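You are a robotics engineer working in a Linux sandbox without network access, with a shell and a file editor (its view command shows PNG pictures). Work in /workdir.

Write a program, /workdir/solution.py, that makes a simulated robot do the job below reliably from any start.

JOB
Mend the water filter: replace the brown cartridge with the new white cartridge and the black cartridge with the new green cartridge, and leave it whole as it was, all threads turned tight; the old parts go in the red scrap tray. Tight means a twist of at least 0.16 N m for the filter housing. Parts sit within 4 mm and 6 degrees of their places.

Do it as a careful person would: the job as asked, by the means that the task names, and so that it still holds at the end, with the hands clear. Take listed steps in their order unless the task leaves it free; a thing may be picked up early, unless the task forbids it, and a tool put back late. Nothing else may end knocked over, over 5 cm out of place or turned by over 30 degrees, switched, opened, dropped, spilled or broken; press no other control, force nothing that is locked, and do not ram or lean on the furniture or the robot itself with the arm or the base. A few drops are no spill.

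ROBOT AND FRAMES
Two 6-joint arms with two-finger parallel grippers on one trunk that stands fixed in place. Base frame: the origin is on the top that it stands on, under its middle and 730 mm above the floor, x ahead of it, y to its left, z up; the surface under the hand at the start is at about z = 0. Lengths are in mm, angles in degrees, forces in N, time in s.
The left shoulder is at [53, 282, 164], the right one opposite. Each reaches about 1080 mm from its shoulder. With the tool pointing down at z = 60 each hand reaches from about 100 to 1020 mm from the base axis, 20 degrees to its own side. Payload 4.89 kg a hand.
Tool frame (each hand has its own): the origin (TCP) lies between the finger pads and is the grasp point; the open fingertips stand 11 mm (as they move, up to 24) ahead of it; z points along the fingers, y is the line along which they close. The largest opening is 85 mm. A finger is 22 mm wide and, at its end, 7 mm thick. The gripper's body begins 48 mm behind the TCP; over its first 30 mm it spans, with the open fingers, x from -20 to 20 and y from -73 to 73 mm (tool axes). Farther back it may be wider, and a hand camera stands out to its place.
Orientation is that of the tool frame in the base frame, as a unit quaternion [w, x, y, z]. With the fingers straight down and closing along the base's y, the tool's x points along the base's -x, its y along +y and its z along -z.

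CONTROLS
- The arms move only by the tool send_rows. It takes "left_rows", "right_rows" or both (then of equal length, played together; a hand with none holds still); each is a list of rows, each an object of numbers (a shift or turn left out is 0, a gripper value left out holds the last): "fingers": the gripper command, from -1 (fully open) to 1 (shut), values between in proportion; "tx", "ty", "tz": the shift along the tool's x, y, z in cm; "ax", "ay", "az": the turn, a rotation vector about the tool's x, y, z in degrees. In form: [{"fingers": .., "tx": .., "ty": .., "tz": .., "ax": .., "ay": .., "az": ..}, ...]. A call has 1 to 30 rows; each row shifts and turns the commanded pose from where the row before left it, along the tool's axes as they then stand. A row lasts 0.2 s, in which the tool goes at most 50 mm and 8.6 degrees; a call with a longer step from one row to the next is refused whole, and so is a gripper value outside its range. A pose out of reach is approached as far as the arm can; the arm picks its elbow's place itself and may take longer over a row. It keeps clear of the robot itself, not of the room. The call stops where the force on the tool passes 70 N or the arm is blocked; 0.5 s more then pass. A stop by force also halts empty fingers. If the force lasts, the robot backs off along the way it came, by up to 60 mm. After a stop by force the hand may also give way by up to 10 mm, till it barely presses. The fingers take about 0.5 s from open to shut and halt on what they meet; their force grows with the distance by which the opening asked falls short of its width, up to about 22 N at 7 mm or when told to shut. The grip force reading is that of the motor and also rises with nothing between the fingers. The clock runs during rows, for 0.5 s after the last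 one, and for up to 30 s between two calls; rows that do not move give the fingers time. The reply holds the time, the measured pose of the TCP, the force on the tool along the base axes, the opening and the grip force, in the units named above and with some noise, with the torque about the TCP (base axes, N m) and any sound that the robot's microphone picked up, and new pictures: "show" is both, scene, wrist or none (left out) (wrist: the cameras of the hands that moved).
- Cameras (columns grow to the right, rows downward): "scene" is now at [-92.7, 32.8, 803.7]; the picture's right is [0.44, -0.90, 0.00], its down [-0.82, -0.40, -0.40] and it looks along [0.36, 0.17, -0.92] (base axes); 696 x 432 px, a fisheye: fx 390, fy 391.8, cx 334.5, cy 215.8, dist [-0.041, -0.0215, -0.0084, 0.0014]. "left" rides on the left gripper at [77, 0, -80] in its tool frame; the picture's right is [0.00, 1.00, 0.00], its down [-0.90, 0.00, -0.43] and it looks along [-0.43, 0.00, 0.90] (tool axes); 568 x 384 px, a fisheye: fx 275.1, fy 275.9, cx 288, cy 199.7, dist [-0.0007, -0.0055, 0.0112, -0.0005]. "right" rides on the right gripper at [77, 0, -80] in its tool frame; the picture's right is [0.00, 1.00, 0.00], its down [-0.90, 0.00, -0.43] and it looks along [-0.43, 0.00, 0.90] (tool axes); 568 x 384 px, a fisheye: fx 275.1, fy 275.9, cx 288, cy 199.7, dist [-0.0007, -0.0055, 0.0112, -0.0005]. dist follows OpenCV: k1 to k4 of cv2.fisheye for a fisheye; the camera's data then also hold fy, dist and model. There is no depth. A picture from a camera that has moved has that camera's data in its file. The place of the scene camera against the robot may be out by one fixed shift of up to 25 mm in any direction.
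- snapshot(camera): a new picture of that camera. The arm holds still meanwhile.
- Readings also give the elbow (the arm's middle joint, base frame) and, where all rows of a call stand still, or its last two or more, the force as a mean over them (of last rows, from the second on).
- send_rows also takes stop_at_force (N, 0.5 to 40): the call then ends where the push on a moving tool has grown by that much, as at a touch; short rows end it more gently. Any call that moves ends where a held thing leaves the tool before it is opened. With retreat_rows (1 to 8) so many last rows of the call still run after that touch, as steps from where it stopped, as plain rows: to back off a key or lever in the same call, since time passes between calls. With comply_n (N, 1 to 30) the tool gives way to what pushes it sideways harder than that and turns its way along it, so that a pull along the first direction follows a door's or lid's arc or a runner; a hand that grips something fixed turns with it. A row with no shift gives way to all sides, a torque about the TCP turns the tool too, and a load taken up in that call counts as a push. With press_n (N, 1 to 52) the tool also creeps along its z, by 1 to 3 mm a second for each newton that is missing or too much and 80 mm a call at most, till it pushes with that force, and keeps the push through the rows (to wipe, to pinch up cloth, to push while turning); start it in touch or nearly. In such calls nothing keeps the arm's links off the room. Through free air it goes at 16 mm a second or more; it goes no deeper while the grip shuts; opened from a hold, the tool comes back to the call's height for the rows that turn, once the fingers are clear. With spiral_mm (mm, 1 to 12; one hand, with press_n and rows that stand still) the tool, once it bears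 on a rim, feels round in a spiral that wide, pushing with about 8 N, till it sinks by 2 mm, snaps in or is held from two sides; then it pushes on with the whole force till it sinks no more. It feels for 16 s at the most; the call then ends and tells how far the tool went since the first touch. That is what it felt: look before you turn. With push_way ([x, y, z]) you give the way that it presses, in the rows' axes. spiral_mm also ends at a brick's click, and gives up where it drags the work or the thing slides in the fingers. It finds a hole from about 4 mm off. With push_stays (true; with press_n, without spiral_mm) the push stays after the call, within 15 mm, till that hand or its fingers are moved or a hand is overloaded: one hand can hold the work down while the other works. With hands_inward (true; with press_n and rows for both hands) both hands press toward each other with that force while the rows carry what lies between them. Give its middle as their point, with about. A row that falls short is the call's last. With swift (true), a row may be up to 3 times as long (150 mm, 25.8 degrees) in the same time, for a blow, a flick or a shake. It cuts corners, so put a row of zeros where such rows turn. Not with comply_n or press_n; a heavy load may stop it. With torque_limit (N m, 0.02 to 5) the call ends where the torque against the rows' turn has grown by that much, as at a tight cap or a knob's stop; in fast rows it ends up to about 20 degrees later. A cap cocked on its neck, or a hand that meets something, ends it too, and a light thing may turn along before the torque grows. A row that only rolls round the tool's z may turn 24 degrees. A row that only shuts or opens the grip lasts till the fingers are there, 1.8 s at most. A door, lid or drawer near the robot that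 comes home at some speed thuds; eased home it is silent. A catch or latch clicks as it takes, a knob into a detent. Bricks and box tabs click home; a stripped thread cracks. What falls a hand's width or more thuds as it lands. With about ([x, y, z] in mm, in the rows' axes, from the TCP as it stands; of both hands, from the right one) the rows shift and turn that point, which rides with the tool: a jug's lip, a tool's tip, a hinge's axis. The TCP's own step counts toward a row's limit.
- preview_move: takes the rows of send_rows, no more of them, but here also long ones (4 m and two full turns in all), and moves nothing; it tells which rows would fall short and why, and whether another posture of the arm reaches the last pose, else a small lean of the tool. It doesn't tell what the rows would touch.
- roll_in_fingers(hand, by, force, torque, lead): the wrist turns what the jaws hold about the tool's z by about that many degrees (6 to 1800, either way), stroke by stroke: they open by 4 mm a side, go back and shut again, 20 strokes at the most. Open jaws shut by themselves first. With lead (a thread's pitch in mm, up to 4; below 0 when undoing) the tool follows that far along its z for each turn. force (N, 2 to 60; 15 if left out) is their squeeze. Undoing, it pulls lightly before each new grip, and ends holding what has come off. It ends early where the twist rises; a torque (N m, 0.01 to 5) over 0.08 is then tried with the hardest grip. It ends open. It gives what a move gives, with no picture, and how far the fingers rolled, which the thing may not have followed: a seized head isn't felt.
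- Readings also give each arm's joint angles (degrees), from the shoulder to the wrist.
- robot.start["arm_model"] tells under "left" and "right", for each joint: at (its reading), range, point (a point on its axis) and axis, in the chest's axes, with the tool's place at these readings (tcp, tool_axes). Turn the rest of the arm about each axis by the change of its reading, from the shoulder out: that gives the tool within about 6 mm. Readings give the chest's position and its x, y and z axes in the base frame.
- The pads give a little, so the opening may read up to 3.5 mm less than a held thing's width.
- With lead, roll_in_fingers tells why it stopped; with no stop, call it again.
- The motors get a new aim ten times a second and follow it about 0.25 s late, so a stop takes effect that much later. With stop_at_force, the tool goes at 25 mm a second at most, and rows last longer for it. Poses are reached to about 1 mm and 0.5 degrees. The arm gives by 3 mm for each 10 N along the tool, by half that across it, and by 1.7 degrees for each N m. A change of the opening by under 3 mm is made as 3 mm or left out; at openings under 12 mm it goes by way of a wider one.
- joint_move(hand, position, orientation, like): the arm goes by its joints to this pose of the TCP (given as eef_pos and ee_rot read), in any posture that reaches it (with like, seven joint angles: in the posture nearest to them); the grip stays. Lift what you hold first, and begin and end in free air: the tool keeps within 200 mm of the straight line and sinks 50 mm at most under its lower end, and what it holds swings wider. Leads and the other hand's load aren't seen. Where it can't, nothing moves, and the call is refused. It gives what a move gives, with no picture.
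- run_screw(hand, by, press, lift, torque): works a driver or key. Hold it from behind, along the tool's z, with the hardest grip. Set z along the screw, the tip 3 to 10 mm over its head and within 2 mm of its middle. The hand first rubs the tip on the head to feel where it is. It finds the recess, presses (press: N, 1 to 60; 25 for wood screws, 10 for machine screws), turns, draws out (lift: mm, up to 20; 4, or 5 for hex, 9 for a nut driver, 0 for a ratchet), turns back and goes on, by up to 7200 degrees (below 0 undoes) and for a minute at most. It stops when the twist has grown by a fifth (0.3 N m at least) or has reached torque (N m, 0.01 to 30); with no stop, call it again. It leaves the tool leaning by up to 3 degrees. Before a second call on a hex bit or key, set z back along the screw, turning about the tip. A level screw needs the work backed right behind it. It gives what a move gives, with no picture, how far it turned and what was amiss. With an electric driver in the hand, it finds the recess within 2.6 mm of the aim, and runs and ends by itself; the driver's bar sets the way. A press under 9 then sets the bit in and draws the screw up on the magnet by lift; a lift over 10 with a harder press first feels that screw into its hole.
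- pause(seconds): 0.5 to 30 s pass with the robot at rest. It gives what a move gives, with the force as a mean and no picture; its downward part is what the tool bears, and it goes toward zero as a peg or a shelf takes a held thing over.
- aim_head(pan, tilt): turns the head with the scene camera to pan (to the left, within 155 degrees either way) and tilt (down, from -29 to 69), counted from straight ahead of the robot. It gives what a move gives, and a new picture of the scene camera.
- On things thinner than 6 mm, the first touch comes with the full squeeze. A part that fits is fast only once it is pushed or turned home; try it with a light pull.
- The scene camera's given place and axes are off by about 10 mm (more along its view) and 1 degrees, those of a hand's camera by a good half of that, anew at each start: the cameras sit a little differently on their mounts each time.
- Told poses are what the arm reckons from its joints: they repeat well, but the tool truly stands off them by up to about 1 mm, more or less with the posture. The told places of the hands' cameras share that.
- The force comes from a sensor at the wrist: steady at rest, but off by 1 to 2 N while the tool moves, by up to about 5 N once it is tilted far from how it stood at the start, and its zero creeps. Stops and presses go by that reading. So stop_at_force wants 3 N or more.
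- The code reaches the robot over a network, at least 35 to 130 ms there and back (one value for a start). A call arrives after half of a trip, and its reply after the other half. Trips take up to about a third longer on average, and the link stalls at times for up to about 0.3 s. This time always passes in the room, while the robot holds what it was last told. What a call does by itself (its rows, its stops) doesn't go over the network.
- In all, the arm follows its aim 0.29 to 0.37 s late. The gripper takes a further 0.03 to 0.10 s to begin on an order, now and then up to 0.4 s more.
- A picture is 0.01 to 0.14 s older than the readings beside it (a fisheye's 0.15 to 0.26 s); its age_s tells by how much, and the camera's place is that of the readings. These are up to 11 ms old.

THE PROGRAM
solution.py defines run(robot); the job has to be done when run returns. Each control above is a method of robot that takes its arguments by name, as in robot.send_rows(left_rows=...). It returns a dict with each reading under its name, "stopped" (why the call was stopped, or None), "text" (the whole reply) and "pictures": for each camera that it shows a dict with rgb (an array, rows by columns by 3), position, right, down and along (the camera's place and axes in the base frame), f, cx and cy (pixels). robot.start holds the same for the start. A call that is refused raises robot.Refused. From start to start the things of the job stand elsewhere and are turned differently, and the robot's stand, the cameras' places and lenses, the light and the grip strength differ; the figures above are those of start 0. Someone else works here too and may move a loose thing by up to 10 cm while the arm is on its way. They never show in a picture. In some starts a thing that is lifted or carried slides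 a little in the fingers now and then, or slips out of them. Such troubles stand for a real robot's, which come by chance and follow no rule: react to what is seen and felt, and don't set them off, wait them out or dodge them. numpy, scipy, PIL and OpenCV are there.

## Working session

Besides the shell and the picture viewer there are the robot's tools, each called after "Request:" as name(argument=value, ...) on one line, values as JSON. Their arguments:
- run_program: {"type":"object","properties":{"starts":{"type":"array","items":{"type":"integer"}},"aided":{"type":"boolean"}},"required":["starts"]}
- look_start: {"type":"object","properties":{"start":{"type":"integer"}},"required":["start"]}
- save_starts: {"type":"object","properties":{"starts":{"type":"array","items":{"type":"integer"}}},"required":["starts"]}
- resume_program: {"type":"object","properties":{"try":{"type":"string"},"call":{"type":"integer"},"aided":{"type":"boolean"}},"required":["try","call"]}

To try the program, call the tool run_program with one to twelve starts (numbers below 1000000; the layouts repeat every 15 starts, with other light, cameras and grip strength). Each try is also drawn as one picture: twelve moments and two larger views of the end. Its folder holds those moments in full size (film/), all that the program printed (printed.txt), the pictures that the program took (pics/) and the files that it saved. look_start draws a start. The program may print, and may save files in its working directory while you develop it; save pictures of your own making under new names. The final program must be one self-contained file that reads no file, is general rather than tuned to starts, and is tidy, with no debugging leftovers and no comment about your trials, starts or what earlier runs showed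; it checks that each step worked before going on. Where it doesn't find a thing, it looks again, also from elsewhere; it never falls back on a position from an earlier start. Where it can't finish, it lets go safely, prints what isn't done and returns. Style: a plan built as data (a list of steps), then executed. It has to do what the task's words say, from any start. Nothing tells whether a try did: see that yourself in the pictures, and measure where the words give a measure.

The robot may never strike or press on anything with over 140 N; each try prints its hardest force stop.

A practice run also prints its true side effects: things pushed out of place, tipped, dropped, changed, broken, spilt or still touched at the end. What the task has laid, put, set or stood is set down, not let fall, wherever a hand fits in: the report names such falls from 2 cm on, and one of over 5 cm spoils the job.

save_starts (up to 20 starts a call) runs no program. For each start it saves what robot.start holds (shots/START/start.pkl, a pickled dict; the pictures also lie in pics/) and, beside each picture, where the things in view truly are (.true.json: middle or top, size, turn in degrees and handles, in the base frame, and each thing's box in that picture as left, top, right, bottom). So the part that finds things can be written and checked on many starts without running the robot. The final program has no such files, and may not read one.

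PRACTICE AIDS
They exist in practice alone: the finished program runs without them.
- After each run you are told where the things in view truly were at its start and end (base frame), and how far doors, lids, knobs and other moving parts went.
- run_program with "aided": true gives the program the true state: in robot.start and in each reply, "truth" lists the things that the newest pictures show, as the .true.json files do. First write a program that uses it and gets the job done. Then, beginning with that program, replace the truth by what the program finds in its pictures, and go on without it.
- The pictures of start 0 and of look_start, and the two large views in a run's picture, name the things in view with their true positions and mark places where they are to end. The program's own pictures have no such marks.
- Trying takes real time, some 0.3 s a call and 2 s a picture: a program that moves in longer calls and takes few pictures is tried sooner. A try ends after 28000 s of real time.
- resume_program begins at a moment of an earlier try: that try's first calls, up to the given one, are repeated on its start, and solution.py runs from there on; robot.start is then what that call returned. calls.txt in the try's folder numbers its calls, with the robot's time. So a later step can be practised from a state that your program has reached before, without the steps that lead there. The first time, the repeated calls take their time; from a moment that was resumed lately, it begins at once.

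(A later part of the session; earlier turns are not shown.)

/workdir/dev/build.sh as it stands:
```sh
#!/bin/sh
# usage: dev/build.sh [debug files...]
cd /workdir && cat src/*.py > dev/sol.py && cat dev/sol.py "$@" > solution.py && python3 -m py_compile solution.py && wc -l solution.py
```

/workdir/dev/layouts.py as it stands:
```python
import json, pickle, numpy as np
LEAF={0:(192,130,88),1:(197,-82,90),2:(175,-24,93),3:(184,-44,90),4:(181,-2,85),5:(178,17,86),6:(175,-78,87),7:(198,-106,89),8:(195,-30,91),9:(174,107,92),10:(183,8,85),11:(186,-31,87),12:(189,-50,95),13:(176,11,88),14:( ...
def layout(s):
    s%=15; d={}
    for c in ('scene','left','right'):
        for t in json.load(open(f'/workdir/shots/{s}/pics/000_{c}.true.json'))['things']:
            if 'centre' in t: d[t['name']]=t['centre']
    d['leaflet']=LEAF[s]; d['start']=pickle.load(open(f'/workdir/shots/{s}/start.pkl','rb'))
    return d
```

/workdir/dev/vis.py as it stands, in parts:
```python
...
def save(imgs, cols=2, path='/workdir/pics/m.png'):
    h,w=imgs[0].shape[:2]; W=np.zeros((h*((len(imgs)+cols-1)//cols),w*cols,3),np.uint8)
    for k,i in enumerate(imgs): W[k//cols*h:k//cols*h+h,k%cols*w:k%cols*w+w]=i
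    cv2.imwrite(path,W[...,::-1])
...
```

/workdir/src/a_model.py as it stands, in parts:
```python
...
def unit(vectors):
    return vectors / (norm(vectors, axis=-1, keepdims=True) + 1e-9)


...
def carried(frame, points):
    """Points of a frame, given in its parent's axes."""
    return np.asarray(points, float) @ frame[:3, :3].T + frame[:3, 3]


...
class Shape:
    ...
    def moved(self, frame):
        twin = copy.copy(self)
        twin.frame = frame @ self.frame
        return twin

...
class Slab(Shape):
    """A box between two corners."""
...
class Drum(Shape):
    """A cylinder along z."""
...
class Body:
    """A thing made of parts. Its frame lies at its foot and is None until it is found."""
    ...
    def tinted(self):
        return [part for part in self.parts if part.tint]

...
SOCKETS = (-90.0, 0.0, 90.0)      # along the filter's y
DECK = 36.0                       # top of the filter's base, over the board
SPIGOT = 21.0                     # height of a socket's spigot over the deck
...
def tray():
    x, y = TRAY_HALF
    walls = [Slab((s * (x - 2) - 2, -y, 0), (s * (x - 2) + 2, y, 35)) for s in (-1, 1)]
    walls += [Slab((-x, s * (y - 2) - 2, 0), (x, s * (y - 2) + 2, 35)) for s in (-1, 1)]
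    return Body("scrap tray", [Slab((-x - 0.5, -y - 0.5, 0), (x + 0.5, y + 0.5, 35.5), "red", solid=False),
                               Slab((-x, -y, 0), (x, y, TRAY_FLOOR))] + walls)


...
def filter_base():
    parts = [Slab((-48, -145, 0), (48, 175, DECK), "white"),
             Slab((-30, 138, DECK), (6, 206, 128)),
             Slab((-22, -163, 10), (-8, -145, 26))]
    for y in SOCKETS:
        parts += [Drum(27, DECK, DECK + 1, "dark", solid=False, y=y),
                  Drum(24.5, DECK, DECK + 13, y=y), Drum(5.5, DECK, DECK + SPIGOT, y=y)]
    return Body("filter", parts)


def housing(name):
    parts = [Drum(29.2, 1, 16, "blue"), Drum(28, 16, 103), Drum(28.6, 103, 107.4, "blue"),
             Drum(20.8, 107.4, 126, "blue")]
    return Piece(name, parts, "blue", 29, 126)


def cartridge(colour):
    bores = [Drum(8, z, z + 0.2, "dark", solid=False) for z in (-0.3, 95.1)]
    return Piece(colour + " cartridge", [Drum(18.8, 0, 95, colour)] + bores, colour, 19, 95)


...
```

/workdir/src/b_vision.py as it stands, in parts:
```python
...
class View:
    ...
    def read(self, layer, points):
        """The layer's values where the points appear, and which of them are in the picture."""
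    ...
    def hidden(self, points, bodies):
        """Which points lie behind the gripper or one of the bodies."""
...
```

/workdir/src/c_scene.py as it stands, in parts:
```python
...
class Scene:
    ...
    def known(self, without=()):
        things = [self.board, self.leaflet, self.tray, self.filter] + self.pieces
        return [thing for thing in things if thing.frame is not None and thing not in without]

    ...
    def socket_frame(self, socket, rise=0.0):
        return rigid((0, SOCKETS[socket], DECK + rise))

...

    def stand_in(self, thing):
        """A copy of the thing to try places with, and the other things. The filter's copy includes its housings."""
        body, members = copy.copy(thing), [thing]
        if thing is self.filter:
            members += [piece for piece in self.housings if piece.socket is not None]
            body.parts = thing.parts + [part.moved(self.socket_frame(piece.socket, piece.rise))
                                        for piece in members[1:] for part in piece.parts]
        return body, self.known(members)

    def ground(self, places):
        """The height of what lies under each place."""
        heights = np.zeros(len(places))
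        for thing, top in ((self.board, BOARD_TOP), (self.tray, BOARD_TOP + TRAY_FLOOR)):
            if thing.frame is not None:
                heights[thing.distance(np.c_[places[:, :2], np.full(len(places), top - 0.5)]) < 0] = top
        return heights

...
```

```bash
cd /workdir && python3 - <<'E'
s=open('/workdir/src/a_model.py').read()
s=s.replace('''        parts += [Drum(27, DECK, DECK + 1, "dark", solid=False, y=y),
                  Drum(24.5, DECK, DECK + 13, y=y), Drum(5.5, DECK, DECK + SPIGOT, y=y)]
    return Body("filter", parts)
''','''        parts += [Drum(24.5, DECK, DECK + 13, y=y), Drum(5.5, DECK, DECK + SPIGOT, y=y)]
    return Body("filter", parts)


def seal(socket):
    """The rubber ring that shows at a socket without a housing."""
    return Drum(27, DECK, DECK + 1, "dark", solid=False, y=SOCKETS[socket])
''')
s=s.replace("Slab((-48, -145, 0), (48, 175, DECK)","Slab((-48, -144, 0), (48, 182, DECK)")
s=s.replace("Slab((-x - 0.5, -y - 0.5, 0), (x + 0.5","Slab((-x - 0.5, -y - 0.5, 8), (x + 0.5")
s=s.replace("Drum(29.2, 1, 16,","Drum(29.4, 1.3, 16,").replace("bores = [Drum(8, z","bores = [Drum(8.6, z")
open('/workdir/src/a_model.py','w').write(s)
s=open('/workdir/src/c_scene.py').read()
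a=s.index("    def stand_in"); b=s.index("    def ground")
s=s[:a]+'''    def stand_in(self, thing):
        """A copy of the thing to try places with, the filter's with its housings; and all else."""
        body, members = copy.copy(thing), [thing]
        if thing is self.filter:
            for socket, piece in enumerate(self.housings):
                if piece.socket is None:
                    body.parts = body.parts + [seal(socket)]
                else:
                    members.append(piece)
                    body.parts = body.parts + [part.moved(self.socket_frame(socket, piece.rise))
                                               for part in piece.parts]
        return body, self.known(members)

'''+s[b:]
s+='''
    def colours_inside(self, views):
        """For each housing, the colour of its cartridge where the glass reflects little."""
        colours = []
        for piece in self.housings:
            core = carried(piece.frame, list(itertools.product((-7, 0, 7), (-7, 0, 7), range(30, 91, 6))))
            screens = self.known([piece]) + [Body("cap", piece.tinted(), piece.frame)]
            samples = []
            for view in views:
                rgb, inside = view.read(view.rgb, core)
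                slanted = unit(view.eye - core)[:, 2] < np.cos(np.radians(28))
                samples.append(rgb.T[inside & slanted & ~view.hidden(core, screens)])
            colours.append(np.median(np.vstack(samples), 0))
        return np.array(colours)
'''
open('/workdir/src/c_scene.py','w').write(s)
s=open('/workdir/dev/t_vis.py').read()
s=s.replace("    save([","    print('    colours',*sc.colours_inside([V[i] for i in (0,1,3,4,6,7)]).round())\n    save([")
open('/workdir/dev/t_vis.py','w').write(s)
E
dev/build.sh && cd dev && (python3 t_vis.py 0 4 5 8 9 10 > /tmp/a.txt & python3 t_vis.py 6 11 12 13 14 > /tmp/b.txt; wait; cat /tmp/a.txt /tmp/b.txt | grep -v leaflet\ True\ [0-9.]*s\ \\[ | cut -c1-190)
```

```text
751 solution.py
0 ['filter True 1.0s', 'leaflet True 0.4s'] calib True [-0.16  3.93 -0.41 -0.18 -0.04  0.11 -0.35] 0.7s filter [0.25 0.28 0.  ] -0.25
    scrap tray True 0.6s [1.86 0.12] -0.2 - 99:0.93(1.9) 69:0.91(1.8) 94:0.91(2.3) - 105:0.90(2.4) - 108:0.94(2.3) -
    board True 1.4s [0.9  0.48] -0.3 51:0.86(2.6) 46:0.86(1.0) - 45:0.86(2.5) 27:0.84(1.3) 55:0.87(1.9) - 34:0.84(1.0) 41:0.85(2.5)
    white cartridge True 0.8s [-1.64 -0.03] 0.0 77:0.93(0.5) 58:0.90(1.6) - 62:0.90(1.3) - 65:0.89(1.3) - - 64:0.93(0.5)
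    green cartridge True 0.8s [-0.81  0.17] 0.0 81:0.93(1.6) 66:0.93(0.8) 68:0.93(1.1) 90:0.93(0.8) 36:0.88(0.8) 83:0.94(0.4) 53:0.91(0.7) 78:0.94(0.8) 68:0.93(1.0)
    filter 218:0.88(2.0) 267:0.88(0.4) 260:0.89(0.1) 320:0.89(0.5) 264:0.91(0.3) 282:0.84(0.6) 269:0.93(0.3) 318:0.86(0.4) 178:0.81(1.4)
    colours [176. 140. 104.] [58. 61. 72.] [146. 104. 127.]
4 ['filter True 1.0s', 'leaflet True 0.4s'] calib True [ 3.08  5.93  4.42  0.43  0.11  0.21 -0.5 ] 0.7s filter [0.41 0.13 0.  ] -0.0
    scrap tray True 0.6s [0.75 0.28] -0.0 35:0.83(2.7) 100:0.93(0.8) 71:0.78(2.4) 93:0.91(1.2) - 106:0.88(1.2) - 104:0.92(1.5) -
    board True 1.4s [1.21 0.71] -0.1 56:0.89(1.1) 45:0.88(1.4) - 44:0.90(1.2) 30:0.74(1.1) 54:0.88(1.5) - 33:0.76(1.1) 41:0.85(2.2)
    white cartridge True 0.7s [0.32 0.63] 0.0 73:0.94(1.0) 65:0.93(0.7) 68:0.93(0.2) 88:0.94(0.7) 61:0.90(0.1) 83:0.93(0.7) - 75:0.94(0.7) 68:0.90(1.9)
    green cartridge True 0.7s [0.22 0.55] 0.0 69:0.93(0.5) 44:0.90(0.6) - - 73:0.94(1.1) 57:0.92(0.8) 95:0.95(1.0) 73:0.92(1.0) 66:0.93(1.4)
    filter 238:0.87(0.5) 267:0.85(0.5) 267:0.86(0.3) 320:0.88(0.5) 268:0.89(0.4) 290:0.82(0.6) 267:0.89(0.5) 318:0.85(0.4) 182:0.79(1.1)
    colours [122.  95.  72.] [56. 60. 66.] [132.  88. 119.]
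5 ['filter True 0.8s', 'leaflet True 0.4s'] calib True [  2.19  -0.79 -11.92   0.4   -0.17  -0.44  -0.38] 0.6s filter [-0.07  0.04  0.  ] 0.03
    scrap tray True 0.6s [-0.28  0.23] -0.1 43:0.84(0.7) 98:0.92(0.4) 83:0.87(1.5) 104:0.92(1.0) - 104:0.93(0.8) - 115:0.93(1.4) -
    board True 1.4s [0.48 0.33] -0.1 57:0.89(0.8) 48:0.89(0.6) - 50:0.89(0.1) 26:0.74(0.8) 58:0.89(0.4) - 46:0.90(2.2) 41:0.87(1.2)
    white cartridge True 0.8s [-0.13  0.49] -0.0 69:0.89(0.4) 66:0.93(0.5) - 29:0.85(0.4) 64:0.91(0.4) 75:0.91(0.2) 95:0.93(0.6) 99:0.94(0.4) 65:0.93(0.2)
    green cartridge True 0.7s [-0.31  0.21] 0.0 73:0.94(0.4) 64:0.93(0.4) 80:0.92(0.2) 83:0.94(0.4) - 80:0.93(0.2) - 83:0.93(1.2) 66:0.93(0.3)
    filter 239:0.82(0.8) 259:0.87(0.3) 252:0.78(0.4) 320:0.82(0.1) 266:0.87(0.1) 276:0.79(0.1) 265:0.88(0.2) 314:0.78(0.2) 174:0.77(0.5)
    colours [144. 115.  83.] [83. 84. 90.] [156.  99. 140.]
8 ['filter True 1.0s', 'leaflet True 0.4s'] calib True [-4.47 -0.05  4.89 -0.05 -0.23  0.12 -0.31] 0.7s filter [0.21 0.41 0.  ] -0.04
    scrap tray True 0.7s [0.61 0.88] 0.0 52:0.88(0.6) 100:0.92(1.1) 69:0.89(0.9) 83:0.88(0.7) - 103:0.83(2.2) 48:0.80(4.5) 107:0.92(1.6) -
    board True 1.4s [0.83 0.95] -0.2 57:0.89(1.2) 48:0.91(1.2) - 48:0.79(1.7) 45:0.82(2.4) 55:0.85(1.6) - 33:0.84(1.4) 45:0.90(2.9)
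    white cartridge True 0.9s [-0.16  0.07] 0.0 72:0.87(0.9) 42:0.87(0.2) - 66:0.90(0.4) 68:0.88(0.7) 76:0.91(0.7) 27:0.82(0.6) 67:0.89(0.5) 68:0.92(1.6)
    green cartridge True 0.9s [0.58 0.82] 0.0 65:0.91(1.0) 69:0.81(1.0) 70:0.65(1.1) 63:0.93(0.7) 95:0.81(1.4) 67:0.90(1.2) 73:0.88(0.9) 107:0.90(1.0) 61:0.92(1.6)
    filter 238:0.81(0.9) 272:0.83(0.7) 267:0.83(0.4) 333:0.84(0.4) 261:0.85(0.4) 286:0.76(0.7) 294:0.85(0.3) 327:0.80(0.5) 215:0.78(1.3)
    colours [132. 100.  69.] [69. 70. 73.] [143.  90. 117.]
9 ['filter True 1.0s', 'leaflet True 0.4s'] calib True [ -4.45  -0.83 -10.76  -0.57   0.35  -0.26  -0.28] 0.7s filter [0.25 0.23 0.  ] 0.02
    scrap tray True 0.6s [0.39 0.76] 0.1 - 97:0.93(0.9) 80:0.88(1.5) 100:0.92(0.2) - 105:0.93(1.5) - 111:0.92(1.4) -
    board True 1.4s [0.85 1.11] -0.1 40:0.84(0.9) 49:0.89(1.4) - 48:0.87(1.4) 28:0.79(1.9) 57:0.85(1.7) - 45:0.84(1.2) 41:0.87(1.3)
    white cartridge True 0.9s [0.16 0.51] 0.0 90:0.92(0.4) 56:0.90(0.5) 34:0.87(0.3) 56:0.89(0.9) - 65:0.91(0.8) - 25:0.79(1.7) 61:0.92(0.7)
    green cartridge True 0.9s [0.53 0.28] 0.0 85:0.94(1.0) 68:0.93(0.6) - 39:0.88(1.0) 81:0.94(0.9) 69:0.89(0.9) 96:0.93(0.8) 100:0.92(0.7) 65:0.91(1.2)
    filter 84:0.83(1.6) 264:0.93(0.4) 252:0.92(0.4) 323:0.89(0.5) 259:0.90(0.5) 279:0.87(0.5) 267:0.90(0.3) 317:0.86(0.3) 176:0.81(0.4)
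    colours [125.  94.  68.] [61. 63. 68.] [114.  80. 109.]
10 ['filter True 1.0s', 'leaflet True 0.3s'] calib True [  4.95  -5.86 -16.98  -0.47  -0.05  -0.14  -0.39] 0.7s filter [0.39 0.49 0.  ] -0.06
    scrap tray True 0.6s [0.8  1.14] -0.1 46:0.87(1.3) 98:0.93(1.4) 94:0.85(2.2) 105:0.92(0.9) - 104:0.89(2.1) - 111:0.93(1.3) -
    board True 1.3s [0.99 1.36] -0.1 57:0.92(1.2) 49:0.91(1.7) - 50:0.85(2.2) - 58:0.92(1.9) - 46:0.84(1.1) 41:0.89(1.7)
    white cartridge True 1.0s [0.19 0.76] 0.0 73:0.94(0.8) 61:0.77(0.8) 73:0.69(0.1) 80:0.64(0.9) 31:0.22(4.6) 76:0.73(0.3) - 76:0.74(0.5) 65:0.93(0.6)
    green cartridge True 1.0s [0.05 0.46] 0.0 35:0.75(0.7) 64:0.93(0.5) 70:0.92(0.2) 87:0.95(0.7) 52:0.91(1.0) 81:0.94(0.5) 63:0.93(0.5) 81:0.94(0.3) 65:0.93(0.7)
    filter 236:0.80(1.1) 259:0.89(0.8) 252:0.89(0.4) 324:0.88(0.6) 265:0.88(0.6) 282:0.87(0.6) 267:0.91(0.6) 318:0.84(0.6) 171:0.78(0.9)
    colours [94. 71. 53.] [47. 49. 54.] [105.  68.  93.]
6 ['filter True 1.1s', 'leaflet True 0.5s'] calib True [ 2.95 -0.54  2.18  0.62  0.3   0.15 -0.49] 0.7s filter [-0.09  0.05  0.  ] 0.2
    scrap tray True 0.7s [-0.66  0.44] 0.2 75:0.93(1.8) 100:0.93(0.8) 75:0.75(3.5) 94:0.91(1.5) - 105:0.88(1.9) 43:0.78(3.5) 104:0.93(1.0) -
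    board True 1.4s [1.41 0.64] 0.0 54:0.83(0.7) 48:0.83(1.6) - 48:0.83(0.6) 46:0.80(1.6) 57:0.85(0.8) 26:0.77(1.2) 40:0.72(2.4) 44:0.82(1.2)
    white cartridge True 0.8s [0.9  0.83] 0.0 65:0.90(0.9) 57:0.87(1.2) 26:0.77(1.7) 41:0.83(1.6) - 68:0.85(1.0) - 26:0.77(1.1) 64:0.87(0.6)
    green cartridge True 0.9s [0.17 1.37] 0.0 65:0.93(0.6) 38:0.88(1.4) - - 73:0.94(1.5) 63:0.91(0.8) 95:0.93(1.2) 77:0.91(1.1) 66:0.93(0.6)
    filter 241:0.78(0.6) 262:0.77(0.2) 266:0.71(0.6) 333:0.71(0.1) 269:0.80(0.1) 289:0.71(0.3) 291:0.78(0.1) 323:0.71(0.1) 208:0.72(1.0)
    colours [139. 100.  74.] [79. 74. 72.] [172. 101. 118.]
11 ['filter True 1.0s', 'leaflet True 0.6s'] calib True [-5.68 -6.16 -5.82 -0.25  0.05  0.14 -0.5 ] 0.7s filter [-0.71  0.52  0.  ] 0.05
    scrap tray True 0.7s [-1.03  1.43] -0.2 48:0.81(0.8) 98:0.93(1.8) 94:0.90(2.0) 94:0.90(1.3) - 104:0.79(4.4) 42:0.81(4.1) 115:0.94(0.8) -
    board True 1.3s [0.21 0.74] -0.1 57:0.87(0.9) 54:0.86(0.8) - 51:0.86(1.7) 44:0.84(0.2) 57:0.89(1.0) - 44:0.90(2.1) 44:0.84(0.5)
    white cartridge True 0.7s [-0.48  0.98] 0.0 66:0.89(1.2) 57:0.90(1.1) 33:0.73(0.8) 62:0.78(2.0) - 65:0.87(1.1) - - 64:0.90(0.8)
    green cartridge True 0.6s [-0.66  0.17] 0.0 35:0.88(0.6) 65:0.91(0.7) 76:0.93(1.0) 87:0.91(1.0) 41:0.87(0.5) 83:0.94(0.7) 37:0.89(0.9) 84:0.93(0.7) 68:0.92(0.5)
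    filter 237:0.80(1.7) 267:0.87(0.9) 244:0.78(0.5) 327:0.80(0.8) 264:0.84(1.1) 276:0.79(1.0) 287:0.84(0.8) 323:0.78(0.8) 208:0.78(0.9)
    colours [145. 105.  76.] [88. 87. 93.] [158. 101. 129.]
12 ['filter True 0.9s', 'leaflet True 0.3s'] calib True [-8.13 -4.1  19.11  0.14  0.68 -0.26 -0.44] 0.6s filter [0.14 0.03 0.  ] -0.01
    scrap tray True 0.5s [0.15 0.41] -0.1 33:0.82(2.9) 100:0.92(0.4) 69:0.90(0.8) 73:0.89(1.5) - 99:0.80(1.9) 60:0.87(5.0) 94:0.91(2.1) -
    board True 1.4s [0.3  0.67] -0.1 57:0.92(0.7) 52:0.91(0.7) - 47:0.90(0.9) 43:0.88(1.1) 57:0.92(0.5) 29:0.85(1.3) 30:0.85(2.2) 46:0.90(0.3)
    white cartridge True 1.0s [-0.23  0.02] 0.0 80:0.94(0.7) 68:0.90(0.2) 85:0.94(0.5) 83:0.94(0.5) 38:0.89(1.9) 83:0.93(0.5) - 88:0.92(1.2) 70:0.92(1.0)
    green cartridge True 1.0s [-0.27  0.77] 0.0 65:0.93(1.5) 69:0.93(0.8) 95:0.95(0.8) 115:0.88(0.5) 104:0.94(0.2) 88:0.95(0.7) 90:0.94(0.6) 85:0.93(0.3) 61:0.92(0.9)
    filter 249:0.87(0.9) 268:0.93(0.4) 269:0.89(0.6) 355:0.87(0.3) 260:0.90(0.1) 288:0.89(0.4) 284:0.90(0.2) 346:0.83(0.2) 220:0.83(0.6)
    colours [105.  83.  62.] [52. 57. 60.] [126.  83. 107.]
13 ['filter True 1.0s', 'leaflet True 0.4s'] calib True [ 0.96 -2.44 -6.97  0.17 -0.12  0.09 -0.43] 0.7s filter [ 0.4 -0.3  0. ] 0.19
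    scrap tray True 0.6s [0.01 0.1 ] 0.1 50:0.87(3.1) 98:0.92(0.1) 82:0.78(2.2) 99:0.90(1.7) - 104:0.91(1.2) 28:0.74(6.4) 112:0.94(2.2) -
    board True 1.4s [1.29 0.31] 0.1 57:0.89(1.2) 48:0.91(1.3) - 49:0.80(0.7) 37:0.81(1.6) 58:0.87(1.0) - 44:0.88(3.4) 42:0.87(2.0)
    white cartridge True 1.0s [0.91 0.47] 0.0 73:0.94(0.8) 61:0.86(1.0) 63:0.91(1.2) 77:0.89(1.8) - 76:0.89(1.8) - 80:0.91(2.3) 66:0.93(1.1)
    green cartridge True 0.9s [0.74 0.01] 0.0 69:0.93(0.7) 36:0.88(0.7) - 71:0.93(1.8) 41:0.89(2.1) 72:0.94(1.4) - 52:0.91(2.3) 65:0.93(1.0)
    filter 233:0.82(1.1) 258:0.82(0.4) 254:0.81(1.0) 329:0.80(0.6) 261:0.86(0.3) 278:0.80(0.5) 277:0.79(0.7) 321:0.78(0.5) 190:0.73(0.9)
    colours [119.  88.  66.] [66. 68. 71.] [131.  83. 102.]
14 ['filter True 1.1s', 'leaflet True 0.3s'] calib True [ 0.63 -0.96 16.42  0.16  0.29 -0.02 -0.47] 0.7s filter [0.55 0.64 0.  ] 0.12
    scrap tray True 0.6s [0.32 2.17] -0.1 37:0.84(1.0) 100:0.91(2.2) 75:0.90(0.9) 81:0.82(0.6) - 101:0.83(2.2) 63:0.87(4.0) 97:0.92(0.8) -
    board True 1.4s [1.14 1.06] -0.0 56:0.84(1.0) 52:0.84(1.6) - 47:0.81(1.5) 45:0.84(1.5) 55:0.85(0.9) 36:0.88(3.2) 28:0.85(1.5) 46:0.82(2.0)
    white cartridge True 1.0s [0.48 0.44] 0.0 - 69:0.93(0.7) 72:0.87(0.9) 106:0.92(0.9) 66:0.77(0.8) 92:0.95(0.7) 106:0.90(0.5) 45:0.90(0.4) 68:0.92(1.0)
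    green cartridge True 0.8s [1.11 0.83] 0.0 72:0.94(1.4) 58:0.92(1.4) - 64:0.93(1.9) 36:0.88(2.1) 68:0.93(1.6) - - 65:0.93(2.0)
    filter 237:0.83(1.0) 267:0.83(1.1) 281:0.86(1.2) 352:0.87(0.9) 264:0.91(0.7) 289:0.86(0.5) 289:0.88(0.7) 338:0.84(0.9) 221:0.83(0.8)
    colours [101.  79.  64.] [54. 57. 65.] [118.  80. 106.]
```

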